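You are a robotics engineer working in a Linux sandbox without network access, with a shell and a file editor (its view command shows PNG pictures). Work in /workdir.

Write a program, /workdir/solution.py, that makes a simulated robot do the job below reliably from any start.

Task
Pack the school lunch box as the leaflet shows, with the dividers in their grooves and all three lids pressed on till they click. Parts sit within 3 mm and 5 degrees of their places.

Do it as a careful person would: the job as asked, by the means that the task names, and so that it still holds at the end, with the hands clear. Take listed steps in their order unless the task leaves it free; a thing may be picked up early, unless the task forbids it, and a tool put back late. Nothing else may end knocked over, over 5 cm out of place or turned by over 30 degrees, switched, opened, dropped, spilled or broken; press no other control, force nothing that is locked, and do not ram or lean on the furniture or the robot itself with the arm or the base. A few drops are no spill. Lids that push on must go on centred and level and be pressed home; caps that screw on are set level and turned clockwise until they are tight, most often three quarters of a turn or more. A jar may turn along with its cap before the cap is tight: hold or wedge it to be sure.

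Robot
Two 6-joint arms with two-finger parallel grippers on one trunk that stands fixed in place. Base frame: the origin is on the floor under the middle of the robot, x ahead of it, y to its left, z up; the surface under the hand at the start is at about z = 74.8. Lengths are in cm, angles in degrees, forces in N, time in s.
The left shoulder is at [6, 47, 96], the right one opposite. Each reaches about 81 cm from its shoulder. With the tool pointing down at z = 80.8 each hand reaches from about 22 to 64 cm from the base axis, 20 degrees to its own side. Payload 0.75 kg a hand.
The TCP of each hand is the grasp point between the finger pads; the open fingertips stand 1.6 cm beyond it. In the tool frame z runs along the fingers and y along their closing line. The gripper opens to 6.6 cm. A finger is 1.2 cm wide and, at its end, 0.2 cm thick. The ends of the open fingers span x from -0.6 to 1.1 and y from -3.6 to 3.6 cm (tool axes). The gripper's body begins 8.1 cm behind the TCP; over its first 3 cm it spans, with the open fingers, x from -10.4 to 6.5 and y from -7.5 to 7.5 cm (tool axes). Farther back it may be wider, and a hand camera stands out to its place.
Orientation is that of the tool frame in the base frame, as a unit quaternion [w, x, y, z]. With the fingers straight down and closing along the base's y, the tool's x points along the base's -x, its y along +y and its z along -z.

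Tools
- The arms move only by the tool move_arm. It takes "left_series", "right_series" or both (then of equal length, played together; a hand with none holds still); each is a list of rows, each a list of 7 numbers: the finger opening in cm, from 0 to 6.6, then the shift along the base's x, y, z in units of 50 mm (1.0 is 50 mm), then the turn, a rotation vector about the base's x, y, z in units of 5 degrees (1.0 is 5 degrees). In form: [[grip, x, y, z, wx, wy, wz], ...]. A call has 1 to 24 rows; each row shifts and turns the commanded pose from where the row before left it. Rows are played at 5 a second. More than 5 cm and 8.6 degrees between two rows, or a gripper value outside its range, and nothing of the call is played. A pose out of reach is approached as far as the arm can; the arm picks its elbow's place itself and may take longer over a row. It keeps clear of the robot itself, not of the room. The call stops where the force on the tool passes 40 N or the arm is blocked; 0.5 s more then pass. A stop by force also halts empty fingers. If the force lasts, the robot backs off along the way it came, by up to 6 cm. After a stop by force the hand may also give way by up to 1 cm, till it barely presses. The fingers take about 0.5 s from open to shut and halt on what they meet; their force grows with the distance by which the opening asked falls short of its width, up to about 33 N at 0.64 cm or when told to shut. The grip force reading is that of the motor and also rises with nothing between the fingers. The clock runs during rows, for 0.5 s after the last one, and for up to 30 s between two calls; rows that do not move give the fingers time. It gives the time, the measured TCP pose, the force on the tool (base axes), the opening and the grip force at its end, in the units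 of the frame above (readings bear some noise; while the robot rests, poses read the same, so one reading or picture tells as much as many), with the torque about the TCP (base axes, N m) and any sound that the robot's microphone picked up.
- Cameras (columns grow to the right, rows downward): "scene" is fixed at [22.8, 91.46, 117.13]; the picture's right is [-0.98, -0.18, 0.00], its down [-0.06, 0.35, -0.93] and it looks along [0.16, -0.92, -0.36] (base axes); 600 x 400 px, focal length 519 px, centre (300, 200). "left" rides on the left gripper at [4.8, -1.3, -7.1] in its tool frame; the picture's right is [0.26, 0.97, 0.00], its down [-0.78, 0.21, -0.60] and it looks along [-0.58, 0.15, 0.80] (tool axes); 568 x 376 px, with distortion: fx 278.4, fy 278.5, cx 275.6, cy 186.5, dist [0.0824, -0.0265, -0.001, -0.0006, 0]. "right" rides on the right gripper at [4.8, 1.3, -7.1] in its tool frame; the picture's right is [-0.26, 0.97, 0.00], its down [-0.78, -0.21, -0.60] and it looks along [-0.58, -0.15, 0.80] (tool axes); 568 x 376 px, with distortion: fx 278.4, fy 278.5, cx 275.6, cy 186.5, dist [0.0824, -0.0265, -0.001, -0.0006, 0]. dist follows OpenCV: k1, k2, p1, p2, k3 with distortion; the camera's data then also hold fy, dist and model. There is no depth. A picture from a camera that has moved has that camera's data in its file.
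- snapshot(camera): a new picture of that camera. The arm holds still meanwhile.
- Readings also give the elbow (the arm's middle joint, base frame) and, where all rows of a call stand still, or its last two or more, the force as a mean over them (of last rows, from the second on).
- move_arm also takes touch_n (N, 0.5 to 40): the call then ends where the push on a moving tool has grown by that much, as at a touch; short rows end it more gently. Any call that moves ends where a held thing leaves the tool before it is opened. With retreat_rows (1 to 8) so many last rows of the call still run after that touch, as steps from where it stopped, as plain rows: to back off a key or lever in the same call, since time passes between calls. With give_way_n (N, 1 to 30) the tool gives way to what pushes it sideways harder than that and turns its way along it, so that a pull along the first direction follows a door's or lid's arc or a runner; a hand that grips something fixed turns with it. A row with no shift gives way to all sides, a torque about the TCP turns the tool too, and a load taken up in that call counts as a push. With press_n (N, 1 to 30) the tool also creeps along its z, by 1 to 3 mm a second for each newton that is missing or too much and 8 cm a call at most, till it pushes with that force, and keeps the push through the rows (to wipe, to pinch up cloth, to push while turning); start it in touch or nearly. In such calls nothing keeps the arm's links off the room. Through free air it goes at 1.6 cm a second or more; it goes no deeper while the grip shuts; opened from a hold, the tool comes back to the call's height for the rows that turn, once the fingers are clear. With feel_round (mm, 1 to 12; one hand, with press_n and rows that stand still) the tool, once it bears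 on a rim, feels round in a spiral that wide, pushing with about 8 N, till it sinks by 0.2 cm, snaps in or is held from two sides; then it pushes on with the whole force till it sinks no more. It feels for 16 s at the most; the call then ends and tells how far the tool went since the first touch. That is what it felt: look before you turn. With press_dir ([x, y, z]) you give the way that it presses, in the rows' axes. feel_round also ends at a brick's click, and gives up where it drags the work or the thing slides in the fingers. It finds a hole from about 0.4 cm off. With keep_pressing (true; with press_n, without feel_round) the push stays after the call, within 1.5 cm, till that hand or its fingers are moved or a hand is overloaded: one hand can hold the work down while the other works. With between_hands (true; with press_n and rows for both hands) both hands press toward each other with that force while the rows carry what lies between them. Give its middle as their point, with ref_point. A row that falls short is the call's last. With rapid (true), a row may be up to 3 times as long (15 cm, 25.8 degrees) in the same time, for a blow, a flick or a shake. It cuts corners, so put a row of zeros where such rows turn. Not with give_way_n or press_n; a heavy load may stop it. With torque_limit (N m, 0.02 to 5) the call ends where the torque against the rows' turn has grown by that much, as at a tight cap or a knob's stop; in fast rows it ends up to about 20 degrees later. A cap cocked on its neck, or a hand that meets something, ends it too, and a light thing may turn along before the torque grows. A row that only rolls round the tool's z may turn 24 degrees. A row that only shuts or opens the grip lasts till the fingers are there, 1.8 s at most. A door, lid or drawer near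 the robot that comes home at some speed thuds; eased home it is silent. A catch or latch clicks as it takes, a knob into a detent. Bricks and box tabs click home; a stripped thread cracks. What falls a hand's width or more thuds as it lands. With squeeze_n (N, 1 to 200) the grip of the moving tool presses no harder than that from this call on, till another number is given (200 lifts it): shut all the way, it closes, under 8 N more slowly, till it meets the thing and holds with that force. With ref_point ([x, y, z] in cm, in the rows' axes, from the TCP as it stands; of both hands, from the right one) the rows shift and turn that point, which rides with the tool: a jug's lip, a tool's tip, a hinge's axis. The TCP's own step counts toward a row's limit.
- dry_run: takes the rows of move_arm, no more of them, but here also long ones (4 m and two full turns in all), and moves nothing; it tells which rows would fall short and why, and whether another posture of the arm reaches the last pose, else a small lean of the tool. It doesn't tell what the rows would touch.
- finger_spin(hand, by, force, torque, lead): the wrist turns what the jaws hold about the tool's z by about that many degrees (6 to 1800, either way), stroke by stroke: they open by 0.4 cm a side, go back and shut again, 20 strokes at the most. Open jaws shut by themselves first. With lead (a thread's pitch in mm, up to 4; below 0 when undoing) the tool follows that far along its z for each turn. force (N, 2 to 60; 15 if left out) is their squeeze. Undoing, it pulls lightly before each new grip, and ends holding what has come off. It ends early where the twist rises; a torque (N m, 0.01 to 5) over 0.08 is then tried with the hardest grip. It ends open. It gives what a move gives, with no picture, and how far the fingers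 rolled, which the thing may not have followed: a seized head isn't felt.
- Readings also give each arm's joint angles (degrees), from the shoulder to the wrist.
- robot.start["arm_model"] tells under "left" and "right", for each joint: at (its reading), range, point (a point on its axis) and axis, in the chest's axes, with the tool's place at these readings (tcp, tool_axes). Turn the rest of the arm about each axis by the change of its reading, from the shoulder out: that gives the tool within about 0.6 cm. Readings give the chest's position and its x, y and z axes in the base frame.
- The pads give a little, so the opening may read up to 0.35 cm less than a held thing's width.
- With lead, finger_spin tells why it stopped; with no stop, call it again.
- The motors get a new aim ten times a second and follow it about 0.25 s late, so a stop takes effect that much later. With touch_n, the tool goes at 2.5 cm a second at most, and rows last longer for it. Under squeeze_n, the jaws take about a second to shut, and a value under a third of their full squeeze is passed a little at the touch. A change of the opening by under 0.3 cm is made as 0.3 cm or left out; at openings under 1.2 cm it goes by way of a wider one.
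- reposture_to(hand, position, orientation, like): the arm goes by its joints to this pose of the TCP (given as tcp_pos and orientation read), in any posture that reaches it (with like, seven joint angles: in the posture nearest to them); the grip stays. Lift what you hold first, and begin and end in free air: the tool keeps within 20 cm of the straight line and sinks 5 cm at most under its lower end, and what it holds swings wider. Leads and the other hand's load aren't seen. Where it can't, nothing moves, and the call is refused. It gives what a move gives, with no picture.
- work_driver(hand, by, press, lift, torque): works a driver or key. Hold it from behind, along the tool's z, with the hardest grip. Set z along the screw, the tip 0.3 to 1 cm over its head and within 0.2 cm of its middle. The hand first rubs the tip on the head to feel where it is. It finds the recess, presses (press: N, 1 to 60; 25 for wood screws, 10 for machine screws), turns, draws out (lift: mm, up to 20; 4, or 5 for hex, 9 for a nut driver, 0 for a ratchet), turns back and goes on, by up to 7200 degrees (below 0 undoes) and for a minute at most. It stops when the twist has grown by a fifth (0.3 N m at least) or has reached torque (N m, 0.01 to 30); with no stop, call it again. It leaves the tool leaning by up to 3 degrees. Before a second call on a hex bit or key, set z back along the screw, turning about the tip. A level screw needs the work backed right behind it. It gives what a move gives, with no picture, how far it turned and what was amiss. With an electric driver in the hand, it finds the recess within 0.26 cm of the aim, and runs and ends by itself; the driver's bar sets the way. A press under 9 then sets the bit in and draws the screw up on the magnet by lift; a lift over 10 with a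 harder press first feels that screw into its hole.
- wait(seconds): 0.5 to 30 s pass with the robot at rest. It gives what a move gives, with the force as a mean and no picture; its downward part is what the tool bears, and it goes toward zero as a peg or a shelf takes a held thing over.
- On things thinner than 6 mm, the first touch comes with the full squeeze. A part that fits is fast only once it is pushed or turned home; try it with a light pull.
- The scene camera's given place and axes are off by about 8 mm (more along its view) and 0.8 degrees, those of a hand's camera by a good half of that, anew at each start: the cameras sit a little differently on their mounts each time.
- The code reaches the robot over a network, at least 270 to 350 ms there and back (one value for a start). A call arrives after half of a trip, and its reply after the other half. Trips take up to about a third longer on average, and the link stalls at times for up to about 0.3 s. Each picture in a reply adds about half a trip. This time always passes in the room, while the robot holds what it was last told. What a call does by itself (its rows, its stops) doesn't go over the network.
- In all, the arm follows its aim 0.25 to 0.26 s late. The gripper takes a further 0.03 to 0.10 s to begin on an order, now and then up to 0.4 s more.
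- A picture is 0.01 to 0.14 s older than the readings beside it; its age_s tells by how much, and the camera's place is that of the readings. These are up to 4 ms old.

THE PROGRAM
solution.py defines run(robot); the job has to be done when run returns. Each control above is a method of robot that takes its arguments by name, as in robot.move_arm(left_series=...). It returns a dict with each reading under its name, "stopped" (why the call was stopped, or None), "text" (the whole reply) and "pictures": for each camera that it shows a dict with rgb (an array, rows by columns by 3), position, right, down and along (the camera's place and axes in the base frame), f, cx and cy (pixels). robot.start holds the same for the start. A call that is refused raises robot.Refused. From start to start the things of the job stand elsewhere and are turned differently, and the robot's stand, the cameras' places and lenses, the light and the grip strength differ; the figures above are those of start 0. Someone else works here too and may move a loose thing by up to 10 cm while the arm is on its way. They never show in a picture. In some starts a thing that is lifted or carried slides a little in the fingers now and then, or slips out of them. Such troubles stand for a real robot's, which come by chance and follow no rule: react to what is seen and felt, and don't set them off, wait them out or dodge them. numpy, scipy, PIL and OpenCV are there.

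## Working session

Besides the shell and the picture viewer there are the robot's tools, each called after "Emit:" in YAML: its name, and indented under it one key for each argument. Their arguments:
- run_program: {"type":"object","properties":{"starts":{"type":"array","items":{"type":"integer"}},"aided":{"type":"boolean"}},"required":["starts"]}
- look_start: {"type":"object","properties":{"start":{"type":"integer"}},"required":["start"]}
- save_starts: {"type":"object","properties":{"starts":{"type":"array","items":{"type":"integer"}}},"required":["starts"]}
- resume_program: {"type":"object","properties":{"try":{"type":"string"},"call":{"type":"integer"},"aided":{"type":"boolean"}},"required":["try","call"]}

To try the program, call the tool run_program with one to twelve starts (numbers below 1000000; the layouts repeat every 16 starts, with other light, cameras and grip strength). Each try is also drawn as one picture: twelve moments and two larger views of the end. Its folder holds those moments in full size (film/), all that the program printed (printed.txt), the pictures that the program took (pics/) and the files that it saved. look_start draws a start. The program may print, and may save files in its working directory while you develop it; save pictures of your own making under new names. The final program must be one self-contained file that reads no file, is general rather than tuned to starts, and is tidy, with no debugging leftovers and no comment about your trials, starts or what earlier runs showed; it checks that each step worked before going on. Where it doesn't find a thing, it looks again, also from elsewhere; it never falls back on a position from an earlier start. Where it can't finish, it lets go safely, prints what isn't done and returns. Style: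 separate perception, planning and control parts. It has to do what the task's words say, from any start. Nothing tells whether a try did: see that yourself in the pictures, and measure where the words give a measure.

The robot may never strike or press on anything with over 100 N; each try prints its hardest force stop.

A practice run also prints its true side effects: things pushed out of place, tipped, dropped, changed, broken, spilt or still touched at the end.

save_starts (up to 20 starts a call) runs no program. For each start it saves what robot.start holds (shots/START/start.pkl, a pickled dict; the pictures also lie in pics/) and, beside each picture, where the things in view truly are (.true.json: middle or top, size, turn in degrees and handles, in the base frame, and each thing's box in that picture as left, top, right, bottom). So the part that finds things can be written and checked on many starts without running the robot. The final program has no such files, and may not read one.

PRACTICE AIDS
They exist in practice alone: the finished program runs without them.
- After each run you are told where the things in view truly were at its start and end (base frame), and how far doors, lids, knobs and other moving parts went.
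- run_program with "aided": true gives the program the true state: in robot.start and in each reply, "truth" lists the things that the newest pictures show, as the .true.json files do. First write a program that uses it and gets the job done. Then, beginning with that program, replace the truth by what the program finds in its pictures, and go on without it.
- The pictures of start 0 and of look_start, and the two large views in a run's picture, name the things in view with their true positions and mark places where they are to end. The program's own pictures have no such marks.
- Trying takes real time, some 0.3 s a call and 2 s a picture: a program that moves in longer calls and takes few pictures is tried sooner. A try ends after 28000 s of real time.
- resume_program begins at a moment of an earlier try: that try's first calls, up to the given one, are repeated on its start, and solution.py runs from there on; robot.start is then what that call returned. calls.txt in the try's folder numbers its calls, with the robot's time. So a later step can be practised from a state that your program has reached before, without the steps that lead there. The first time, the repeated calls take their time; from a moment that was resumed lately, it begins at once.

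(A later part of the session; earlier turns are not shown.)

```bash
cd /workdir; cat src/j_job.py
```

```text
# =============================================================================
# The job
# =============================================================================
class Step:
    """A step of the leaflet: a kind, and its place in the box, whose x points away from the robot."""

    def __init__(self, kind, x, y, z, yaw=0, on=BOX, closed=None):
        self.kind, self.local, self.on, self.closed = kind, flat_pose(x, y, z, yaw), on, closed
        self.thing = self.aim = self.home = None
        self.done = self.stale = False
        self.tries = self.settings = self.shifts = self.presses = self.clicks = 0


def leaflet():
    on_block, on_pot = BOX_FLOOR + FREEZER_BLOCK.height, BOX_FLOOR + POT_LID_SEAT
    return [Step(LONG_DIVIDER, 0, 3.6, BOX_FLOOR), Step(LONG_DIVIDER, 0, -3.6, BOX_FLOOR, 180),
            Step(SHORT_DIVIDER, 0, 7.125, BOX_FLOOR, 90), Step(SHORT_DIVIDER, 0, -7.125, BOX_FLOOR, 90),
            Step(FREEZER_BLOCK, 0, 0, BOX_FLOOR),
            Step(SANDWICH, 3.5, 0, on_block), Step(SANDWICH, -3.5, 0, on_block),
            Step(PURPLE_POT, 3.83, 7.13, BOX_FLOOR), Step(YELLOW_POT, -3.83, 7.13, BOX_FLOOR),
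            Step(PURPLE_LID, 3.83, 7.13, on_pot, on=PURPLE_POT, closed=CLOSED_PURPLE_POT),
            Step(YELLOW_LID, -3.83, 7.13, on_pot, on=YELLOW_POT, closed=CLOSED_YELLOW_POT),
            Step(MUFFIN, 3.83, -7.13, BOX_FLOOR), Step(SATSUMA, -3.83, -7.13, BOX_FLOOR),
            Step(BOX_LID, 0, 0, BOX_LID_SEAT, 90)]


class Job:
    """Works through the leaflet. Each move is chosen by what was last seen, so that mishaps are made good."""
    MOVES = 24  # at most, for one step
    PRESSES = [(10, 15, 20, 26), (26, 33), (42,), (50,)]

    def __init__(self, robot):
        self.steps = leaflet()
        self.scene = Scene([step.kind for step in self.steps])
        self.mover = Mover(robot, self.scene)
        self.surveyor, self.handler = Surveyor(self.mover), Handler(self.mover)
        self.station = self.tray = self.origin = self.reviewed = None
        self.shunned = []

    def work(self):
        self.persist(self.survey, "the things aren't to be found")
        for step in self.steps[:-1]:
            self.pack(step)
        self.review()
        self.pack(self.steps[-1])
        if self.jolted():
            print("The box was jolted as it was shut, so things in it may have shifted.")

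    def persist(self, move, complaint):
        """Make one move after another till one tells that all is well."""
        for _ in range(self.MOVES):
            try:
                if move():
                    return
            except Trouble as trouble:
                print(f"Going on after a mishap: {trouble}.")
        raise Hopeless(complaint)

    def survey(self):
        self.surveyor.begin()
        stands = [thing.place for thing in self.scene.known() if thing.kind in DIVIDERS + (BOX_LID,)]
        if stands:
            self.tray = min(self.scene.mats, key=lambda mat: np.linalg.norm(mat.place - np.mean(stands, 0)))
        return bool(stands)

    def pack(self, step):
        step.clicks = self.handler.clicks
        self.persist(lambda: self.advance(step), f"the {step.kind.name} can't be put in its place")
        if step.kind in DIVIDERS:
            self.scene.fix(step.thing, step.local)
        sideways, _, turned, _ = self.goal(step).miss(step.thing)
        step.done = step.kind in LIDS or sideways < 0.3 and turned < 5
        if step.closed:
            pot_step = self.step_of(step.on)
            pot_step.thing.kind, step.thing.sightings = step.closed, 0
            self.check_again(pot_step)

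    def check_again(self, step):
        """Look anew at a packed thing, which later work may have nudged, and put it right."""
        step.stale, step.shifts = True, 0
        self.scene.belief.doubt(step.thing, [0.15, 0.15, 0, 0, 0, 1.0 * bool(step.kind.period)])
        self.pack(step)

    def review(self):
        """Before the box is shut, check all that stands loose in it."""
        for step in self.steps:
            if step.on is BOX and step.kind not in DIVIDERS + (FREEZER_BLOCK, BOX_LID):
                self.check_again(step)
        self.reviewed = self.scene.box.pose

    def jolted(self):
        return gap(self.scene.box.pose, self.reviewed)[0] > 1.2

    def uncover(self, step):
        """Make a move toward another review: put the lid down, take it off the box, or look."""
        lid, step.tries = step.thing, 0
        if self.scene.holder(lid):
            return
        if not overlap(footprint(BOX_LID, lid.pose), footprint(BOX, self.scene.box.pose)):
            self.review()
            return
        grasp = step.home and plan_grasp(self.scene, lid, lid.pose, step.home.pose)
        if not grasp:
            raise Stuck("the box can't be uncovered")
        self.move_to(lid, step.home.pose, grasp)

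    def step_of(self, kind):
        return next(step for step in self.steps if step.kind is kind)

    def goal(self, step):
        if step.on is BOX:
            return Goal(self.scene.box, step.local)
        return Goal(self.step_of(step.on).thing, pose(Z * POT_LID_SEAT))

    def free_things(self, kind):
        taken = [step.thing for step in self.steps]
        return [thing for thing in self.scene.parts if thing.kind.upright is kind and thing not in taken]

    def advance(self, step):
        """Make the next move of a step; True once nothing is left to do."""
        if step.kind in LIDS and self.handler.clicks > step.clicks and not self.scene.holder(step.thing):
            return True
        self.free_hands(step)
        self.find_missing(step)
        if not self.settle_box(step):
            return False
        if not step.thing or step.thing.kind in LYING_DIVIDERS:
            self.choose(step)
        thing, goal, held = step.thing, self.goal(step), self.scene.holder(step.thing)
        sideways, height, turned, _ = goal.miss(thing)
        if step.stale:
            step.stale = False
            self.handler.inspect(thing)
        elif thing.kind is BOX_LID and self.jolted():
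            self.uncover(step)
        elif thing.kind in LYING_DIVIDERS:
            self.turn_up(step)
        elif thing.kind is not thing.kind.upright:
            self.prepare(thing, goal, None) or self.give_way(thing)
        elif not held and thing.parent is not goal.base and sideways < 1.3 and height < 1:
            self.scene.belief.attach(thing, goal.base)
            step.stale = True
        elif held or not goal.seats(thing, 0.8 + 0.2 * max(step.settings, 1)):
            self.bring(step)
        elif thing.kind in LIDS:
            self.close(step)
        elif thing.kind not in DIVIDERS and (sideways > 0.15 + 0.015 * step.shifts or turned > 3.5) and step.shifts < 5:
            self.correct(step)
        else:
            return True
        return False

    def carrying_cost(self, step, box_pose):
        """What it costs the hand that holds a step's thing to take it to its place in a box at some pose."""
        place = box_pose @ inverse(self.scene.box.pose) @ step.aim.pose
        stops = [place] + ([place @ step.aim.entry] if step.kind in DIVIDERS else [])
        return max(posture_cost(self.scene.holder(step.thing).side, stop @ inverse(step.thing.local), 2) for stop in stops)

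    def on_its_way(self, step):
        """Whether a step's thing is held so that the hand can take it to its place."""
        return step.tries and self.scene.holder(step.thing) and self.carrying_cost(step, self.scene.box.pose) < np.inf

    def free_hands(self, step):
        """Put back what is held and isn't worth another try. A divider, which doesn't stand by itself, is kept."""
        for arm in self.mover.arms.values():
            if arm.hand.held and arm.hand.held.kind not in DIVIDERS and not self.on_its_way(step):
                self.put_back(arm)

    def find_missing(self, step):
        """Look for whatever has gone from its place. For what this step needs, doubt at last all that lies outside the box."""
        scene = self.scene
        for thing in [thing for thing in scene.things if thing.doubtful]:
            self.surveyor.look_for([thing], thing.place)
        for things in ([scene.box], [self.goal(step).base], [step.thing] if step.thing else self.free_things(step.kind)):
            loose = [part for part in scene.parts if not part.parent and part.kind not in DIVIDERS]
            for sought in (things, things + loose, things):
                if not any(thing.sightings for thing in things):
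                    self.surveyor.look_for(list(dict.fromkeys(sought)))
            if not any(thing.sightings for thing in things):
                raise Hopeless(f"the {things[0].kind.name} isn't to be seen")

    def settle_box(self, step):
        """Bring the box to where both arms reach well, or the one that holds a divider; True once it stands there."""
        scene, box = self.scene, self.scene.box
        if self.on_its_way(step):
            return True
        if len(scene.free_sides()) < 2:
            self.station = plan_station(scene, lambda poses: [min(self.carrying_cost(step, at), 100) for at in poses],
                                        self.shunned)
        elif self.station is None or gap(box.pose, self.station)[0] > 2.5:
            tasks = [(task.kind, [thing.pose for thing in [task.thing] + self.free_things(task.kind)
                                  if thing and thing.sightings], task.local) for task in self.steps if not task.done]
            self.station = plan_station(scene, functools.partial(task_costs, scene, [task for task in tasks if task[1]]),
                                        self.shunned)
        else:
            return True
        if gap(box.pose, self.station)[0] < 0.1:
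            return True
        try:
            if self.clear(lane(box, self.station)):
                self.handler.drag(self.station)
        except Stuck:
            self.shunned, self.station = self.shunned + [self.station], None
            raise
        return False

    def choose(self, step):
        """Give a step the thing of its kind that is easiest to bring. One that has toppled may lean on the other."""
        def cost(thing):
            if thing.kind is not step.kind:
                return np.inf
            grasp = plan_grasp(self.scene, thing, thing.pose, self.goal(step).pose)
            return grasp.cost if grasp else 100 + min(transfer_costs(thing.kind, thing.pose, self.goal(step).pose)[0], 100)
        step.thing = None
        things = [thing for thing in self.free_things(step.kind) if thing.sightings]
        step.thing = min(things, key=cost) if len(things) > 1 else things[0]

    def keep_free(self):
        """The areas where nothing is to be set down."""
        return [footprint(MAT, self.tray.pose), lane(self.scene.box, self.station)]

    def move_to(self, thing, spot, grasp):
        """Stand a thing upright on a spot."""
        goal = Goal(None, spot @ grasp.last_turn)
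        self.origin = Goal(None, thing.pose @ grasp.first_turn) if thing.kind is thing.kind.upright else goal
        if self.handler.take(thing, grasp):
            self.scene.recast(thing, thing.kind.upright)
            self.handler.set_down(self.mover.arms[grasp.side], goal, 2.0)

    def put_back(self, arm):
        self.handler.set_down(arm, self.origin, 2.0)

    def clear(self, area, sparing=None):
        """Set aside one of the things in an area; True if there is none."""
        things = [thing for thing in in_the_way(self.scene, area) if thing is not sparing]
        plans = [(plan_rest(self.scene, thing, self.station @ self.step_of(thing.kind.upright).local, self.keep_free() + [area],
                            gone=[self.scene.box, *self.scene.packed()], no_way_on=2.5 * EXTRA_MOVE), thing)
                 for thing in things]
        if plans:
            (_, spot, grasp), thing = min(plans, key=lambda plan: plan[0][0])
            if grasp is None:
                raise Stuck(f"the {thing.kind.name} is in the way and can't be set aside")
            self.move_to(thing, spot, grasp)
        return not plans

    def bring(self, step):
        """Take a step's thing to its place, or make a move that gets it within reach."""
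        thing, goal, scene = step.thing, self.goal(step), self.scene
        if not scene.holder(thing):
            step.tries = 0
            grasp = plan_grasp(scene, thing, thing.pose, goal.pose)
            if thing.kind not in DIVIDERS and self.prepare(thing, goal, grasp):
                return
            if grasp is None:
                self.give_way(thing)
            self.origin, step.aim = Goal(thing.parent, thing.local @ grasp.first_turn), goal.turned(grasp.last_turn)
            step.home = step.home or Goal(None, thing.pose)
            if thing.kind in DIVIDERS:
                step.aim = Slot(scene.box, step.aim.local, thing.kind)
            elif thing.kind is BOX_LID:
                step.aim = Rim(scene.box, step.aim.local, grasp.side)
            if not self.handler.take(thing, grasp):
                return
            step.tries = self.MOVES if thing.kind in DIVIDERS else 3
        arm = self.mover.arms[scene.holder(thing).side]
        step.settings, step.shifts, step.tries = step.settings + 1, 0, max(step.tries - 1, 0)
        if thing.kind in DIVIDERS:
            self.handler.slot_in(arm, step.aim)
        elif thing.kind is BOX_LID:
            self.handler.cover(arm, step.aim)
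        else:
            over = 1.3 if thing.kind in LIDS else BOX.height + 0.6 - step.local[2, 3]
            self.handler.set_down(arm, step.aim, over)
        self.handler.inspect(thing)

    def give_way(self, thing):
        """A thing can't be reached, so the box is to stand elsewhere."""
        self.shunned, self.station = self.shunned + [self.scene.box.pose], None
        raise Trouble(f"the {thing.kind.name} can't be reached")

    def turn_up(self, step):
        """Get a divider that lies on its side into a hand upright, by way of the other hand."""
        thing, goal = step.thing, self.goal(step)
        grasp = plan_grasp(self.scene, thing, thing.pose, thing.pose)
        if grasp is None:
            self.give_way(thing)
        self.origin, step.tries = Goal(None, thing.pose @ grasp.first_turn), 0
        if self.handler.take(thing, grasp):
            grasp = self.handler.hand_over(self.mover.arms[grasp.side], goal.pose)
            step.aim, step.tries = Slot(goal.base, goal.local @ grasp.last_turn, thing.kind), self.MOVES

    def prepare(self, thing, goal, grasp):
        """Where a grasp is poor or there is none, make a move that allows a better one; False if none does."""
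        scene, cost = self.scene, grasp.cost if grasp else np.inf
        if cost < 9:
            return False
        relayed, spot, first = plan_rest(scene, thing, goal.pose, self.keep_free())
        if relayed < NO_WAY_ON and relayed + EXTRA_MOVE + fall_cost(2.3) * (thing.kind is FREEZER_BLOCK) < cost:
            self.move_to(thing, spot, first)
            return True
        return grasp is None and self.unblock(thing, goal)

    def unblock(self, thing, goal):
        """Make a move for a thing that can't be gripped, or can't be handed on; False if there is none."""
        scene = self.scene
        loose = [part for part in scene.known() if part.kind.upright not in DIVIDERS + (BOX, BOX_LID) and not part.parent]
        if plan_grasp(scene, thing, thing.pose, thing.pose):
            relayed, spot, _ = plan_rest(scene, thing, goal.pose, self.keep_free(), loose)
            areas = [footprint(thing.kind, spot, margin=margin) for margin in (2.5, 5)] if relayed < NO_WAY_ON else []
        elif thing.kind is FREEZER_BLOCK and handling_costs(thing.kind, thing.pose)[0] > 12:
            point, shift = plan_draw(thing)
            if self.clear(footprint(thing.kind, thing.pose, shifted(thing.pose, shift), margin=2.0), thing):
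                self.handler.slide(thing, point, Goal(None, shifted(thing.pose @ pose(point), shift)), 1.5)
            return True
        elif thing.kind.upright is SANDWICH and not plan_grasp(scene, thing, thing.pose, thing.pose, loose):
            scene.recast(thing, CROSSWISE_SANDWICH if thing.kind is SANDWICH else SANDWICH)
            return thing.kind is CROSSWISE_SANDWICH
        else:
            areas = []
        areas += [footprint(thing.kind, thing.pose, margin=margin) for margin in (3, 7)]
        return not all(self.clear(area, thing) for area in areas)

    def correct(self, step):
        """Shift a thing that stands in its compartment, but not close enough to its place."""
        thing, goal = step.thing, self.goal(step).nearest(step.thing)
        step.shifts, step.tries = step.shifts + 1, 0
        if thing.kind is FREEZER_BLOCK:
            self.handler.slide(thing, Z * thing.kind.height, goal, 0.09)
            return
        grasp = plan_shift(self.scene, thing, goal.pose)
        if grasp:
            self.origin = goal.turned(grasp.last_turn)
            self.handler.shift(thing, grasp, self.origin)

    def close(self, step):
        """Press a lid that lies on centred and level. If it won't click, set it on anew."""
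        if step.presses == len(self.PRESSES):
            step.presses = 0
            self.bring(step)
            return
        step.presses += 1
        self.handler.press(step.thing, self.PRESSES[step.presses - 1])
        self.handler.inspect(step.thing)

    def stand_back(self):
        """Set down whatever is held, and take both hands away."""
        for arm in self.mover.arms.values():
            for move in [self.put_back] * bool(arm.hand.held) + [self.mover.park]:
                try:
                    move(arm)
                except (Trouble, self.mover.robot.Refused) as trouble:
                    print(f"While standing back, {trouble}.")


def run(robot):
    job = Job(robot)
    try:
        job.work()
    except (Hopeless, robot.Refused) as trouble:
        print(f"Giving up: {trouble}.")
    job.stand_back()
    left = [step.kind.name for step in job.steps if not step.done]
    print("Not done: " + ", ".join(left) + "." if left else "The lunch box is packed and closed.")
```

```bash
cd /workdir; sed -n 1,300p src/i_skills.py
```

```text
# =============================================================================
# Control: looking, taking, setting down and pressing
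# =============================================================================
class Trouble(Exception):
    """A step didn't work out."""


class Stuck(Trouble):
    """There is no plan for a move."""


class Hopeless(Exception):
    """The job can't be finished."""


def other(side):
    return SIDES[1 - SIDES.index(side)]


class Mover:
    """Moves the two arms about without touching anything, and takes their pictures."""

    def __init__(self, robot, scene):
        self.robot, self.scene = robot, scene
        self.arms = {side: Arm(robot, hand) for side, hand in scene.hands.items()}

    def check(self, arm, stopped):
        if stopped and "left the tool" in stopped and arm.hand.held:
            self.miss_load(arm)
        if stopped:
            raise Trouble(f"the {arm.side} arm was stopped ({stopped})")

    def miss_load(self, arm):
        """The held thing is gone: it will have to be looked for."""
        thing, arm.hand.held = arm.hand.held, None
        self.scene.belief.attach(thing, None)
        thing.lose()
        raise Trouble(f"the {thing.kind.name} slipped out of the fingers")

    def go(self, arm, tool, pace=1.0):
        self.check(arm, arm.go(tool, pace))

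    def arrive(self, arm, tool, pace, free=True, tolerance=0.12):
        """Go to a pose, and again while the readings tell that the soft joints fell short of it."""
        for _ in range(4):
            self.check(arm, arm.go(tool, pace, free=free))
            miss = (arm.pose - tool)[:3, 3]
            if np.linalg.norm(miss[:2]) < tolerance and abs(miss[2]) < (0.2 if free else 0.4):
                return
        if free and np.linalg.norm(miss) > 0.6:
            raise Trouble(f"the {arm.side} hand doesn't get to its aim")

    def cruising_height(self, arm, tool):
        """The TCP's height at which the hand and its load pass over everything."""
        tops = [apply(thing.pose, thing.kind.wire)[:, 2].max() for thing in self.scene.known()
                if not self.scene.holder(thing)]
        points = np.vstack([solid.corners for solid in gripper(OPEN)])
        if arm.hand.held:
            points = np.vstack([points, apply(arm.hand.held.local, arm.hand.held.kind.wire)])
        return max(tops + [TABLE + 6.2]) + 1.8 - (points @ tool[2, :3]).min()

    def rise(self, arm, height=0.0):
        height = max(height, self.cruising_height(arm, arm.pose))
        stopped = arm.pose[2, 3] < height - 0.5 and arm.go(shifted(arm.pose, Z * (height - arm.pose[2, 3])), 1.5)
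        if arm.adrift and arm.pose[2, 3] > height - 3:
            arm.anchor()
        self.check(arm, stopped)

    def make_ready(self, arm):
        """Lift a hand clear and, if it is empty, open it so that its camera sees well."""
        self.rise(arm)
        if not arm.hand.held and arm.grip < OPEN:
            arm.set_grip(OPEN, squeeze_n=200)

    def travel(self, arm, tool):
        """Go up, over and down to a pose; the other arm makes way if it has to."""
        height = max(self.cruising_height(arm, arm.pose), self.cruising_height(arm, tool))
        self.rise(arm, height)
        over = shifted(tool, Z * max(0, height - tool[2, 3]))
        idle = self.arms[other(arm.side)]
        if not self.keeps_off(arm, (self.route(arm, over) or []) + [tool]):
            self.park(idle)
        self.fly(arm, over)
        if over[2, 3] > tool[2, 3]:
            self.go(arm, tool, 1.5)

    def keeps_off(self, arm, path):
        idle = self.arms[other(arm.side)]
        return all(arms_apart(arm.side, step, idle.side, idle.pose) for step in path[::-2])

    def route(self, arm, goal):
        """A free way to a pose: the direct one, a curved one, one that draws the hand in first or a higher one; or None."""
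        obstacles, home = Obstacles(self.scene), SHOULDERS[arm.side] + (32, -8 * np.sign(SHOULDERS[arm.side][1]), 0)
        for (share, lift), bulge in itertools.product([(0, 0), (0.25, 0), (0.5, 0), (0.25, 6), (0.6, 8), (1, 10)], (0, 9)):
            ends = [shifted(end, share * (home - end[:3, 3]) * [1, 1, 0] + Z * lift) for end in (arm.pose, goal)]
            middle = sweep(arm.side, *ends, bulge)
            if middle and all(obstacles.clearance(step, OPEN) > 0.3 for step in middle[1:-1:2]):
                path = line(arm.pose, ends[0])[:-1] + middle + line(ends[1], goal)[1:]
                if np.abs(np.diff([joints_for(arm.side, step) for step in path], axis=0)).max() < 60:
                    return path
        return None

    def fly(self, arm, goal):
        path = self.route(arm, goal)
        if path is None:
            raise Trouble(f"the {arm.side} arm has no free way")
        self.check(arm, arm.follow(path, 2.5 if arm.hand.held else 3.5))

    def park(self, arm):
        home = plan_park(arm.hand)
        if gap(arm.pose, home)[0] > 2:
            self.rise(arm)
            self.fly(arm, home)

    def view(self, arm):
        picture = Picture(self.robot.snapshot(camera=arm.side)["pictures"][arm.side], arm.hand.warmth)
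        arm.read_camera(picture)
        self.scene.belief.doubt(arm.hand.flex, [0.03, 0.03, 0.03, 0.06, 0.06, 0.06])
        return View(self.scene, picture, arm.hand.camera)

    def view_from(self, arm, tool):
        """The view from a pose, or None if the arm can't get there."""
        if (posture_cost(arm.side, tool, 0) > 4 or tool[2, 3] < self.cruising_height(arm, tool) + 1
                or Obstacles(self.scene).clearance(tool, OPEN) < 1):
            return None
        self.make_ready(arm)
        if self.route(arm, tool) is None:
            return None
        self.travel(arm, tool)
        return self.view(arm)


class Surveyor:
    """Finds the things, and how the arms' readings are off."""
    ROUND_THE_BOX = [(34, 5, 10), (26, 37, 5), (26, -38, 10), (30, -13, -10), (24, 0, 25), (32, 42, 22),
                     (27, 17, -5), (30, -53, 20), (33, -23, 25), (34, 0, 25), (30, 17, 28), (38, 0, 25),
                     (37, 20, 30), (37, -20, 30), (43, 0, 22), (43, 30, 25), (43, -30, 25)]

    def __init__(self, mover):
        self.mover, self.scene = mover, mover.scene
        self.middle = None

    def begin(self):
        for arm in self.mover.arms.values():
            self.mover.park(arm)
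        first = self.find_box()
        for side in (first, other(first)):
            self.calibrate(self.mover.arms[side])
        self.middle = self.scene.box.place
        table_map, views, kept = TableMap(), self.views(self.scene.parts), []
        for view, target in views:
            table_map.add(view)
            kept.append((view, target))
            if len(kept) > 5 and self.scene.settle_mats(table_map):
                census = Census(self.scene, self.scene.parts)
                return any(census.add(*entry) for entry in itertools.chain(kept, views))
        raise Trouble("the board and the tray aren't to be seen")

    def find_box(self):
        box = self.scene.box
        box.sightings = 0
        for (x, y), swing, side in itertools.product([(46, 0), (46, 20), (46, -20), (58, 0), (34, 0)], (0, 35), SIDES):
            arm = self.mover.arms[side]
            view = self.mover.view_from(arm, viewpoint(arm.hand, np.array([x, y, TABLE]), 42, swing, 12, 150))
            if view and self.scene.search(view, box, np.array([x, y]), 35):
                return side
        raise Trouble("the box isn't to be seen")

    def calibrate(self, arm):
        """Pictures of the box from several sides tell the camera's colour cast, and where it and the fingers truly are."""
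        pictures, warmths, located = [], [], False
        for distance, swing, lean in self.ROUND_THE_BOX:
            view = self.mover.view_from(arm, viewpoint(arm.hand, self.scene.box.place + Z, distance, swing, lean))
            if view:
                if self.scene.follow(view, self.scene.box):
                    warmths.append(view.warmth())
                    arm.hand.warmth = np.median(warmths)
                pictures.append(view.picture)
                located = located or (len(pictures) > 3 and self.scene.locate_fingers(arm.hand, pictures))
            if len(warmths) > 4 and located:
                return
        if len(warmths) < 2:
            raise Trouble(f"the {arm.side} hand can't be calibrated on the box")

    def views(self, sought, near=None):
        """Frozen views of the table from one place after another, and what each is aimed at."""
        for side, tool, target in plan_views(self.scene, self.middle, near):
            view = self.mover.view_from(self.mover.arms[side], tool)
            if view:
                for thing in [thing for thing in self.scene.tracked() if thing not in sought]:
                    self.scene.track(view, thing)
                yield view.frozen(), target

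    def look_for(self, things, near=None):
        """Look till the places of some things are certain, or there is nowhere else to look from."""
        census = Census(self.scene, things)
        any(census.add(*entry) for entry in self.views(things, near))


class Handler:
    """Takes things, sets them down, drags and presses them."""
    CLOSE_BY = [(24, 0, 0), (26, 0, 12), (30, 0, 20), (36, 0, 25), (42, 0, 25)]

    def __init__(self, mover):
        self.mover, self.scene, self.arms = mover, mover.scene, mover.arms

    @property
    def clicks(self):
        return sum(arm.clicks for arm in self.arms.values())

    def look(self, arm, thing, afresh=False):
        """Track the box, a thing and its neighbours; whether the thing showed, or None if the picture can't tell."""
        view, scene = self.mover.view(arm), self.scene
        near = [part for part in scene.tracked() if np.linalg.norm(part.place - thing.place) < part.kind.radius + 11]
        seen = {part: scene.follow(view, part) for part in dict.fromkeys([scene.box, thing, *near])}
        if afresh and scene.reconsider(view, thing):
            return True
        return seen[thing]

    def inspect(self, thing):
        """Look at a thing from above with the free hands, and from more sides if that leaves doubt."""
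        verdicts = []
        for arm in self.arms.values():
            self.mover.make_ready(arm)
            if arm.hand.held:
                self.mover.park(arm)
        for turned, side in itertools.product((0, 45, -45), self.scene.free_sides()):
            arm = self.arms[side]
            tools = [viewpoint(arm.hand, thing.middle, distance, swing + turned, lean, 150)
                     for distance, swing, lean in self.CLOSE_BY]
            tool = next((tool for tool in tools if posture_cost(arm.side, tool, 0) < 3), None)
            if tool is not None:
                self.mover.travel(arm, tool)
                verdicts.append(self.look(arm, thing))
            if abs(verdicts.count(True) - verdicts.count(False)) > 1:
                break
        if verdicts.count(True) <= verdicts.count(False):
            self.lose(thing)

    def lose(self, thing):
        thing.lose()
        raise Trouble(f"the {thing.kind.name} isn't where it should be")

    def post(self, arm, points):
        """Bring the idle hand to where it can watch, unless it sees well enough already."""
        idle = self.arms[other(arm.side)]
        tool = plan_post(self.scene, idle.hand, arm.hand, points)
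        if tool is None:
            self.mover.park(idle)
            return None
        distance, angle = gap(idle.pose, tool)
        if distance > 1.5 or angle > 5:
            self.mover.rise(idle)
            if not self.mover.keeps_off(idle, self.mover.route(idle, tool) or []):
                self.mover.park(idle)
            self.mover.fly(idle, tool)
        return idle

    def close_in(self, thing, grasp):
        """Bring the open fingers round a thing, looking twice on the way; False if the grasp no longer fits."""
        arm, planned, verdicts = self.arms[grasp.side], grasp.tool_on(thing), []
        thing.grips_tried.append(planned)
        self.mover.rise(arm)
        arm.set_grip(grasp.opening, squeeze_n=200)
        self.mover.travel(arm, shifted(planned, Z * RISE))
        for height in (thing.kind.height + 1.2 - apply(grasp.hold, FINGERTIP)[2], 0):
            afresh = not verdicts and thing.kind in (LONG_DIVIDER, *LYING_DIVIDERS) and not thing.parent
            verdicts.append(self.look(arm, thing, afresh))
            if verdicts[-1] is False or verdicts == [None, None]:
                self.lose(thing)
            tool = grasp.tool_on(thing)
            distance, angle = gap(tool, planned)
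            if distance > 1.5 or angle > 10 or Obstacles(self.scene, [thing]).clearance(tool, grasp.opening) < -0.2:
                return False
            self.mover.arrive(arm, shifted(tool, thing.pose[:3, 2] * height), 1.0)
        return True

    def shut(self, arm, thing, grasp):
        grip = GRIPS[thing.kind]
        arm.set_grip(0, 9 if grip.squeeze < 20 else 4, squeeze_n=grip.squeeze)
        if not max(grip.width - 0.7 - 0.6 * grip.spare, 0.08) < arm.hand.opening < grip.width + 0.45:
            arm.set_grip(grasp.opening, 4)
            self.lose(thing)
        arm.release = min(grip.release, arm.hand.opening + 1.3)

    def hold(self, arm, thing, grasp):
        """From now on a thing rides with the fingers, which have lined it up with themselves."""
        off = step_of(grasp.hold @ inverse(arm.pose) @ thing.pose @ grasp.first_turn) * [1, 0, 1, 0, 1, 0]
        askew = abs(grasp.hold[2, 1]) + 0.1 * (thing.kind in LYING_DIVIDERS)
        self.scene.belief.reset(thing, arm.hand.tool, inverse(grasp.hold) @ nudge(off),
                                [0.12, 0.05 + 1.5 * askew, 0.12, 0.6 + 40 * askew, 1.5, 0.6])
        arm.hand.held = thing

    def take(self, thing, grasp, lift=2.0):
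        """Grip a thing and lift it; False if that has to be planned anew."""
        arm = self.arms[grasp.side]
        if not self.close_in(thing, grasp):
            return False
```

```bash
cd /workdir; sed -n 300,540p src/i_skills.py
```

```text
            return False
        self.shut(arm, thing, grasp)
        if thing.kind in LIDS and thing.parent:
            self.scene.belief.doubt(thing.parent, [0.3, 0.3, 0, 0, 0, 0])
        self.hold(arm, thing, grasp)
        self.mover.go(arm, shifted(arm.pose, Z * lift), 0.7)
        self.check_hold(arm)
        if lift > 1:
            self.look(arm, thing)
        return True

    def check_hold(self, arm):
        """The opening tells whether the held thing is still there."""
        if arm.hand.opening < max(GRIPS[arm.hand.held.kind].width - 2, 0.05):
            self.mover.miss_load(arm)

    def watch(self, arm, watcher):
        self.check_hold(arm)
        for viewer in filter(None, (arm, watcher)):
            self.look(viewer, arm.hand.held)

    def meet(self, giver, taker, frame, goal):
        """Bring a lying divider, whose upright frame has some pose in it, before the other hand; gives that one's grasp."""
        thing = giver.hand.held
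        grasp, tool = plan_handover(self.scene, thing, frame, goal)
        if grasp is None:
            raise Trouble(f"the {thing.kind.name} can't be handed over")
        self.mover.travel(giver, tool)
        self.watch(giver, None)
        self.mover.rise(taker)
        taker.set_grip(grasp.opening, squeeze_n=200)
        for back in (STAND_OFF, 3.5):
            tool = thing.pose @ frame @ grasp.first_turn @ grasp.hold @ pose(Z * -back)
            if back == STAND_OFF:
                self.mover.fly(taker, tool)
            self.mover.arrive(taker, tool, 1.0)
            self.watch(giver, taker)
        return grasp

    def hand_over(self, giver, goal):
        """Pass a divider that is held by its edges to the other hand, which takes it by its faces; gives that grasp."""
        thing, taker = giver.hand.held, self.arms[other(giver.side)]
        frame = thing.way_up()
        try:
            grasp = self.meet(giver, taker, frame, goal)
            self.mover.arrive(taker, thing.pose @ frame @ grasp.first_turn @ grasp.hold, 0.7)
            taker.set_grip(0, 4, squeeze_n=200)
            if not 0.08 < taker.hand.opening < 0.75:
                raise Trouble(f"the {taker.side} hand missed the {thing.kind.name}")
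        except Trouble:
            self.back_off(taker, GRIPS[thing.kind.upright].opening)
            raise
        self.scene.belief.displace(thing, frame)
        thing.kind, giver.hand.held, taker.release = thing.kind.upright, None, GRIPS[thing.kind.upright].release
        self.hold(taker, thing, grasp)
        self.back_off(giver, giver.release + 0.5)
        return grasp

    def back_off(self, arm, opening):
        arm.set_grip(opening, 4)
        self.mover.go(arm, arm.pose @ pose(Z * -STAND_OFF))
        self.mover.park(arm)

    def servo(self, arm, goal, offset, tolerance, watcher):
        """Bring the held thing to a pose in a goal's frame, by what both cameras show."""
        thing = arm.hand.held
        lever = DEG * thing.kind.radius * (1 if thing.kind.period else 0.5)
        for attempt in range(7):
            self.watch(arm, watcher)
            miss = step_of(inverse(goal.pose @ offset) @ thing.pose)
            if max(np.abs(miss[:2]).max(), abs(miss[2]) / 3, np.abs(miss[3:]).max() * lever) < tolerance * 1.15 ** attempt:
                return
            if np.linalg.norm(miss[:2]) > 1.5:
                break
            self.mover.go(arm, goal.pose @ offset @ inverse(thing.local), 0.5)
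        raise Trouble(f"the {thing.kind.name} can't be lined up with its place")

    def carry(self, arm, goal, offset):
        """Take the held thing to a pose in a goal's frame, where the other hand can watch it."""
        thing, box = arm.hand.held, self.scene.box
        for attempt in range(4):
            tool = goal.pose @ offset @ inverse(thing.local)
            if not within_reach(arm.side, tool):
                break
            self.mover.travel(arm, shifted(tool, Z * max(self.mover.cruising_height(arm, tool) - tool[2, 3], 0)))
            sights = [apply(goal.pose @ offset, thing.kind.wire)] + [apply(box.pose, BOX.wire)] * (thing.kind is BOX_LID)
            watcher = goal.base and self.post(arm, np.vstack(sights)[::10])
            sightings = box.sightings
            self.watch(arm, watcher)
            tool = goal.pose @ offset @ inverse(thing.local)
            if goal.base and box.sightings == sightings and not attempt:
                self.inspect(box)
            elif np.linalg.norm((tool - arm.pose)[:2, 3]) < 1.5:
                self.mover.go(arm, tool)
                return watcher
        raise Trouble(f"the {thing.kind.name} can't be brought to its place")

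    def let_go(self, arm, goal, fall):
        """Open the fingers a little and draw them up; the thing is then believed at its goal's height."""
        thing = arm.hand.held
        off = step_of(inverse(goal.pose) @ thing.pose) * [1, 1, 0, 0, 0, 1]
        arm.set_grip(arm.release, 5)
        arm.hand.held = None
        slack = 0.14 + 0.1 * fall
        self.scene.belief.reset(thing, goal.base, goal.local @ nudge(off), [slack, slack, 0.06, 0.7, 0.7, 1 + fall])
        if thing.kind in LIDS and goal.base:
            self.unsettle(thing)
        self.mover.go(arm, shifted(arm.pose, Z * 3.0), 0.7)
        self.mover.rise(arm)

    def unsettle(self, lid):
        """A lid that was let go or pressed may ride on its rim, and may have pushed what it lies on."""
        tilt = 14 / lid.kind.radius
        self.scene.belief.doubt(lid, [0.1, 0.1, 0.17, tilt, tilt, 0])
        self.scene.belief.doubt(lid.parent, [0.15, 0.15, 0, 0, 0, 0])

    def set_down(self, arm, goal, over):
        """Lower the held thing from a height over its goal as far as the fingers fit, and let go."""
        thing = arm.hand.held
        watcher = self.carry(arm, goal, pose(Z * over))
        if goal.base:
            self.servo(arm, goal, pose(Z * over), 0.1 if thing.kind in LIDS else 0.15, watcher)
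        fall = min(Obstacles(self.scene).drop(goal.pose @ inverse(thing.local), arm.release), over)
        if goal.base and fall + 0.6 < over and thing.kind not in LIDS:
            self.mover.go(arm, goal.pose @ pose(Z * (fall + 0.5)) @ inverse(thing.local), 0.7)
            self.servo(arm, goal, pose(Z * (fall + 0.5)), 0.1, watcher)
        self.mover.arrive(arm, goal.pose @ pose(Z * (fall + 0.05)) @ inverse(thing.local), 0.4, free=False)
        self.let_go(arm, goal, fall)

    def shift(self, thing, grasp, goal):
        """Put right a thing that stands a little off its goal. The joints' readings are fine enough for so short a way."""
        if self.take(thing, grasp, 0.15):
            arm = self.arms[grasp.side]
            self.mover.arrive(arm, goal.pose @ pose(Z * 0.1) @ inverse(thing.local), 0.4, free=False, tolerance=0.06)
            self.let_go(arm, goal, 0)
            self.inspect(thing)

    def ease_in(self, arm, goal, steps, push):
        """Lower the held thing corner first and level it, by some steps of its goal's way; they push the box a little."""
        thing, box = arm.hand.held, self.scene.box
        watcher = self.carry(arm, goal, goal.entry)
        self.servo(arm, goal, goal.entry, 0.1, watcher)
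        tools = [goal.pose @ goal.tipped(*step) @ inverse(thing.local) for step in steps]
        self.mover.go(arm, tools[0], 0.4)
        self.mover.check(arm, arm.follow([arm.pose] + tools[1:], 0.15, False))
        box.local = shifted(box.local, goal.pose[:3, :3] @ goal.outward * push)
        self.scene.belief.doubt(box, [0.2, 0.2, 0, 0, 0, 0.7])
        return watcher

    def cover(self, arm, rim):
        """Put the lid on the box. Whether it went over the rim all round shows once it lies free."""
        self.ease_in(arm, rim, [(1.2, 0.3, 0.55), (1.2, 0.05, 0.75), (1.2, -0.25, 0.95), (0.6, -0.3, 0.95), (0, -0.3, 0.9),
                                (0, -0.15, 0.8)], -0.15)
        self.let_go(arm, rim, 0)

    def slot_in(self, arm, slot):
        """Put a divider in its grooves. If it goes in beside them, the next try aims the other way."""
        thing = arm.hand.held
        watcher = self.ease_in(arm, slot, [(0.65, -0.15, 0.7), (0.65, 0.25, 0.7), (0.33, 0.33, 0.75), (0, 0.38, 0.9),
                                           (0, 0.33, 1.6)], 0.3)
        self.scene.belief.doubt(thing, [0.05, 0, 0.05, 0, 1.0, 0])
        self.watch(arm, watcher)
        _, asides, heights = slot.ends(thing).T
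        if np.ptp(heights) > 0.6 or heights.mean() > slot.RIM - 1.0 or np.abs(asides).max() > 0.42:
            slot.aside = np.clip(slot.aside - np.clip(0.4 * asides.mean(), -0.15, 0.15), -0.35, 0.35)
            raise Trouble(f"the {thing.kind.name} missed its grooves")
        self.mover.check(arm, arm.go(shifted(arm.pose, Z * (0.1 - heights.mean())), 0.5, free=False))
        self.let_go(arm, slot, 0)

    def drag(self, goal):
        """Slide the box to a goal by one of its walls."""
        box, grasp = self.scene.box, plan_drag(self.scene, goal)
        if grasp is None:
            raise Stuck("the box can't be gripped")
        if not self.close_in(box, grasp):
            return
        arm = self.arms[grasp.side]
        self.shut(arm, box, grasp)
        on_hand = inverse(arm.pose) @ box.pose
        stopped = arm.go(goal @ inverse(on_hand), 0.8, free=False)
        reached = arm.pose @ on_hand
        self.scene.belief.reset(box, None, flat_pose(*reached[:2, 3], TABLE, yaw_of(reached)), Scene.FLAT * [1, 1, 1, 1, 1, 0.6])
        arm.set_grip(grasp.opening, 4)
        self.mover.check(arm, stopped)
        self.inspect(box)

    def touch(self, thing, point):
        """Set the shut fingers of the better arm on a point of a thing's top."""
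        plan = plan_touch(self.scene, apply(thing.pose, point), [thing])
        if plan is None:
            raise Trouble(f"the {thing.kind.name} can't be reached with a fingertip")
        arm, on_thing = self.arms[plan[0]], inverse(thing.pose) @ plan[1]
        self.mover.rise(arm)
        arm.set_grip(0, squeeze_n=200)
        self.mover.travel(arm, shifted(plan[1], Z * 1.5))
        if self.look(arm, thing) is False or gap(thing.pose @ on_thing, plan[1])[0] > 1.5:
            self.lose(thing)
        self.mover.arrive(arm, shifted(thing.pose @ on_thing, Z * 0.4), 0.5)
        self.mover.check(arm, arm.go(shifted(thing.pose @ on_thing, Z * -0.15), 0.3, free=False))
        return arm

    def withdraw(self, arm):
        self.mover.go(arm, shifted(arm.pose, Z * 2.0), 0.7)
        self.mover.make_ready(arm)

    def press(self, lid, forces):
        """Press on the middle of a lid, harder each time, till it clicks."""
        arm, clicks = self.touch(lid, Z * lid.kind.height), self.clicks
        for force in forces:
            if arm.push(force) or self.clicks > clicks:
                break
        self.unsettle(lid)
        self.withdraw(arm)

    def slide(self, thing, point, goal, tolerance):
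        """Slide a flat thing along under a fingertip on a point of it, till that point is seen over a goal."""
        arm = self.touch(thing, point)
        start = apply(thing.pose, point)
        tip, way = apply(inverse(arm.pose), start), np.linalg.norm(goal.pose[:3, 3] - start)
        tool, stopped = shifted(arm.pose, Z * -(0.25 + 0.08 * way)), None
        for _ in range(6):
            at, before = apply(thing.pose, point), arm.pose
            shift = (goal.pose[:3, 3] - at) * [1, 1, 0]
            if stopped or np.linalg.norm(shift) < tolerance or np.linalg.norm((apply(before, tip) - at)[:2]) > 1.5:
                break
            shift *= min(4 / np.linalg.norm(shift), 1)
            stopped = arm.follow(line(tool, shifted(tool, shift)), 0.6, False)
            tool, moved = shifted(tool, shift), (arm.pose - before)[:3, 3] * [1, 1, 0]
            thing.local = shifted(thing.local, moved @ (thing.parent.pose[:3, :3] if thing.parent else np.eye(3)))
            self.scene.belief.doubt(thing, Scene.FLAT * [1, 1, 0, 0, 0, 1] * min(0.3 + np.linalg.norm(shift) / 3, 2))
            self.look(arm, thing)
        self.scene.belief.doubt(thing, [0.2, 0.2, 0, 0, 0, 1])
        self.withdraw(arm)
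        self.mover.check(arm, stopped)
        self.inspect(thing)
```

```bash
cd /workdir; ls -t dev tmp | head -40; cat dev/rb.py; cat src/e_things.py
```

```text
dev:
drop.py
u1.py
z1.py
y8.py
y7.py
y6.py
y5.py
y4.py
y3.py
y2.py
y1.py
x8.py
x7.py
x6.py
x5.py
x4.py
x3.py
x2.py
x1.py
w2.py
w3.py
w1.py
trace.py
v1.py
jolt.py
b6.py
fin.py
b8.py
rb.py
wb2.py
wb.py
sh2.py
sh1.py
st.py
m1.py
sum.sh
stub.py
c4.py
c3.py
exec(open('/workdir/dev/u1.py').read())
import re
class R:
    start=pickle.load(open('/workdir/shots/0/start.pkl','rb')); Refused=KeyError
def rebuild(run,i):
    L=load(run); s=L[i]
    job=Job(R); sc=job.scene
    for t,(n,P,k) in zip(sc.things,s['things']): t.kind,t.local,t.sightings=KINDS[n],P,k
    for m,P in zip(sc.mats,s['mats']): m.local,m.sightings=P,1
    sc.near_edge,sc.far_edge=map(float,re.findall(r'mats True edges (\S+) (\S+)',open(f'/workdir/runs/{run}/notes.txt').read())[-1])
    for t in sc.parts:
        if t.sightings and (np.abs(apply(inverse(sc.box.pose),t.place)[:2])<(8,11)).all() and t.place[2]<80: t.parent,t.local=sc.box,inverse(sc.box.pose)@t.local
    for k,(T,o) in s['tools'].items(): sc.hands[k].flange.readings=joints_for(k,T); sc.hands[k].opening=o
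    job.tray=sc.mats[0]
    return job,sc,L


# =============================================================================
# Perception: what the things and the grippers look like
# =============================================================================
TABLE = 74.8
BOX_FLOOR = 0.33
MAT_HEIGHT = 1.2
MAT_HALF = (14.5, 13.5)
POT_LID_SEAT = 4.47
BOX_LID_SEAT = 3.9

TEAL = Colour((150, 165, 198, 207), (0.12, 0.28), (8, 20))
BLUE_TO_GREEN = 1.09  # in the box's teal, under white light
PALE_TEAL = Colour((142, 160, 205, 215), (0.08, 0.18), (8, 20))
BLUE = Colour((194, 203, 228, 240), (0.15, 0.35), (20, 40))
PURPLE = Colour((232, 248, 300, 325), (0.1, 0.3), (8, 20))
YELLOW = Colour((34, 43, 64, 72), (0.15, 0.35), (25, 50))
GREEN = Colour((56, 64, 105, 130), (0.15, 0.35), (15, 30))
ORANGE = Colour((12, 20, 50, 58), (0.35, 0.65), (40, 110))
CREAM = Colour((15, 28, 66, 80), (-1, 0, 0.35, 0.6), (70, 150))
CRUST = Colour((26, 33, 50, 58), (-1, 0, 0.72, 0.9), (35, 70))
BROWN = Colour((-50, -35, 18, 28), (0.12, 0.3), (0, 5, 130, 230))
WOOD = Colour((8, 16, 38, 46), (0.25, 0.4), (15, 30))
GREY = Colour((-200, -190, 190, 200), (-1, 0, 0.2, 0.38), (10, 25))
BLACK = Colour((-200, -190, 190, 200), (-1, 0, 1, 2), (-1, 0, 70, 130))


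def bread(hsv):
    """A soft test for bread, which is cream in the light and brownish in the shade."""
    return np.maximum(CREAM(hsv), CRUST(hsv))


def pale_on_blue(hsv):
    """A soft test for thin marks that are paler than the blue round them."""
    white = hsv[..., 2] * (1 - hsv[..., 1])
    ground = cv2.morphologyEx(white, cv2.MORPH_OPEN, np.ones((9, 9)))
    return np.interp((white - ground) / (ground + 10), [0.1, 0.3], [0, 1]) * BLUE(hsv)


class Kind:
    """A kind of thing. Its frame stands on the middle of its foot; fingers close along its y.

    It looks the same after a turn by its period, and a round thing has the period 0.
    Its outline counts only above some lowest height."""

    def __init__(self, name, period, looks, body=None, soft=False, lowest=-np.inf):
        self.name, self.period, self.looks, self.soft, self.lowest = name, period, looks, soft, lowest
        self.body = body or [solid for _, solids in looks for solid in solids]
        self.packed = self.upright = self
        self.toppled, self.frame = [], np.eye(4)
        self.wire = np.vstack([solid.wire() for solid in self.body])
        self.height = self.wire[:, 2].max()
        self.radius = np.linalg.norm(self.wire[:, :2], axis=1).max()
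        self.foot = self.wire[self.wire[:, 2] < 0.3]

    def once_packed(self, lowest, looks=None):
        """Note what to go by in the box, where low edges lie in shade or against their own colour."""
        self.packed = Kind(self.name, self.period, looks or self.looks, self.body, lowest=lowest)
        return self

    def turned(self, rotation, period, looks=None):
        """The same kind after a rotation, on its new foot. It keeps note of the upright kind and of that one's frame."""
        looks = looks or self.looks
        points = np.vstack([solid.corners for _, solids in looks for solid in solids]) @ rotation.T
        frame = pose(-np.r_[(points.min(0) + points.max(0))[:2] / 2, points[:, 2].min()], rotation)
        kind = Kind(self.name, period, [(colour, [Solid(apply(frame, solid.corners)) for solid in solids])
                                        for colour, solids in looks])
        kind.upright, kind.frame = self, frame
        return kind

    def may_topple(self, *how):
        self.toppled.append(self.turned(*how))
        return self.toppled[-1]


@functools.lru_cache(maxsize=None)
def squashed(kind, millimetres):
    """A soft kind as it looks between the fingers."""
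    scale = np.array([1, min(millimetres / 20 / kind.wire[:, 1].max(), 1), 1])
    return Kind(kind.name, kind.period, [(colour, [Solid(solid.corners * scale) for solid in solids])
                                         for colour, solids in kind.looks])


def oval(radius, half_height, centre, lowest):
    """The profile of an ellipsoid, from a latitude up."""
    angles = np.linspace(lowest, 88, int((90 - lowest) / 12) + 2) * DEG
    return list(zip(radius * np.cos(angles), centre + half_height * np.sin(angles)))


def pot_kinds(name, colour):
    """A snack pot, its lid, and the two as one."""
    cup = lathe((2.15, 0), (2.3, 0.15), (2.53, 4.0))
    collar = lathe((2.67, 3.95), (2.77, 4.1), (2.56, 4.9), (2.46, 5.0))
    lid, lid_on = [lathe((2.83, z), (2.85, z + 1.09), (2.74, z + 1.2)) for z in (0, POT_LID_SEAT)]
    return (Kind(f"{name} pot", 0, [(colour, [cup, collar])]).once_packed(3.9),
            Kind(f"{name} pot lid", 0, [(colour, [lid])]).once_packed(0.5),
            Kind(f"closed {name} pot", 0, [(colour, [cup, collar, lid_on])]).once_packed(3.9))


BOX = Kind("lunch box", 180, [(TEAL, [Solid(oblong(7.8, 10.8, 4.6, 0.6), oblong(7.8, 10.8, 0.3, 0.6),
                                            oblong(7.6, 10.6, 0, 0.6)), slab(8.2, 11.2, 3.45, 3.75, 0.1)])],
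           [block((s * 7.5, s * 7.8), (-10.8, 10.8), (0, 4.6)) for s in (1, -1)]
           + [block((-7.8, 7.8), (s * 10.5, s * 10.8), (0, 4.6)) for s in (1, -1)]
           + [block((s * 7.8, s * 8.2), (-11.2, 11.2), (3.45, 3.75)) for s in (1, -1)]
           + [block((-8.2, 8.2), (s * 10.8, s * 11.2), (3.45, 3.75)) for s in (1, -1)])
MAT = Kind("mat", 180, [(GREY, [slab(*MAT_HALF, 0, MAT_HEIGHT, 1.0, 0.1)])])
LONG_DIVIDER = Kind("long divider", 360, [(GREEN, [slab(7.45, 0.15, 0, 4.1), block((-0.5, 0.5), (0, 0.65), (0, 3.9))])])
SHORT_DIVIDER = Kind("short divider", 180, [(ORANGE, [slab(3.3, 0.15, 0, 4.1)])])
FREEZER_BLOCK = Kind("freezer block", 180, [(BLUE, [slab(6.8, 2.7, 0, 1.55, 0.5, 0.25)])]).once_packed(0, [
    (pale_on_blue, [block((x - 0.18, x + 0.18), (-2, 2), (1.55, 1.6)) for x in 1.3 * np.arange(-4, 5)]),
    (BLUE, [slab(6.8, 2.7, 1.05, 1.55, 0.5, 0.24)])])
SANDWICH = Kind("sandwich", 180, [(bread, [slab(3.1, 2.6, 0, 2.7, 0.3, 0.1)])], soft=True)
PURPLE_POT, PURPLE_LID, CLOSED_PURPLE_POT = pot_kinds("purple", PURPLE)
YELLOW_POT, YELLOW_LID, CLOSED_YELLOW_POT = pot_kinds("yellow", YELLOW)
MUFFIN = Kind("muffin", 0, [(BROWN, [lathe((1.85, 0), (2.55, 2.8)), lathe((2.4, 2.55), *oval(2.7, 1.7, 2.95, 0))])],
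              soft=True).once_packed(2.7, [(BROWN, [lathe((2.4, 2.8), *oval(2.72, 1.7, 3.2, 0))])])
SATSUMA = Kind("satsuma", 0, [(ORANGE, [lathe(*oval(2.7, 2.25, 1.9, -57.5))])],
               soft=True).once_packed(2.0, [(ORANGE, [lathe(*oval(2.7, 2.25, 2.25, -57.5))])])
BOX_LID = Kind("box lid", 180, [(GREEN, [slab(4.0, 0.75, 3.0, 5.0, 0.3, 0.15)]),
                                (PALE_TEAL, [slab(11.15, 8.15, 0, 3.0, 0.15)])]).once_packed(2.0)

LYING_LONG_DIVIDER = LONG_DIVIDER.may_topple(turn(X * -90), 180, [(GREEN, LONG_DIVIDER.body[:1])])
LYING_SHORT_DIVIDER = SHORT_DIVIDER.may_topple(turn(X * -90), 180)
LYING_CUPS = [kind.may_topple(about_y(tilt), 360) for kind, tilt in [(PURPLE_POT, 83), (YELLOW_POT, 83), (MUFFIN, 74)]]
CROSSWISE_SANDWICH = SANDWICH.turned(about_z(90), 180)

DIVIDERS = (LONG_DIVIDER, SHORT_DIVIDER)
LYING_DIVIDERS = (LYING_LONG_DIVIDER, LYING_SHORT_DIVIDER)
LIDS = (PURPLE_LID, YELLOW_LID, BOX_LID)

FINGERTIP = np.array([0.45, 0.0, 1.6])


@functools.lru_cache(maxsize=None)
def finger_solids(millimetres):
    blade = [(0.96, 0, 1.6), (-0.07, 0, 1.6), (0.96, 0.07, 1.6), (-0.07, 0.07, 1.6),
             (-2.39, 0.59, -5.5), (2.45, 0.5, -5.5), (2.1, 2.35, -3.9), (-1.9, 2.35, -3.9)]
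    root = list(itertools.product((-2, 3.05), (0.1, 2.9), (-5.15, -7.5))) + [(2.1, 2.9, -4.3), (2.1, 0.1, -4.3)]
    return [Solid((np.array(part) + Y * millimetres / 20) * [1, sign, 1]) for part in (blade, root) for sign in (1, -1)]


def fingers(opening):
    return finger_solids(int(round(opening * 10)))


PALM = [block((-3.2, 3), (-7.6, 7.6), (-10.2, -8.1)), block((3, 6.5), (-2.8, 2.8), (-9.5, -7.1)),
        block((-11.5, -3), (-3.5, 3.5), (-14, -9.9)), block((-3.5, 3), (-3, 3), (-22, -10))]


def finger_edges(opening):
    """Points on those edges of the fingers that the hand's own camera sees sharply, and their directions."""
    corners = np.array([(0.96, 0, 1.6), (-0.07, 0, 1.6), (-1.57, 0.38, -3), (0.96, 0.07, 1.6), (1.91, 1.96, -3)])
    points, tangents = [], []
    for sign in (1, -1):
        placed = (corners + Y * opening / 2) * [1, sign, 1]
        for a, b, shares in [(0, 1, np.linspace(0.25, 0.75, 8)), (1, 2, np.linspace(0.05, 0.8, 24)),
                             (4, 3, np.linspace(0.45, 0.95, 20))]:
            points += [placed[a] + share * (placed[b] - placed[a]) for share in shares]
            tangents += [sign * (placed[a] - placed[b])] * len(shares)
    return np.array(points), np.array(tangents)
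```

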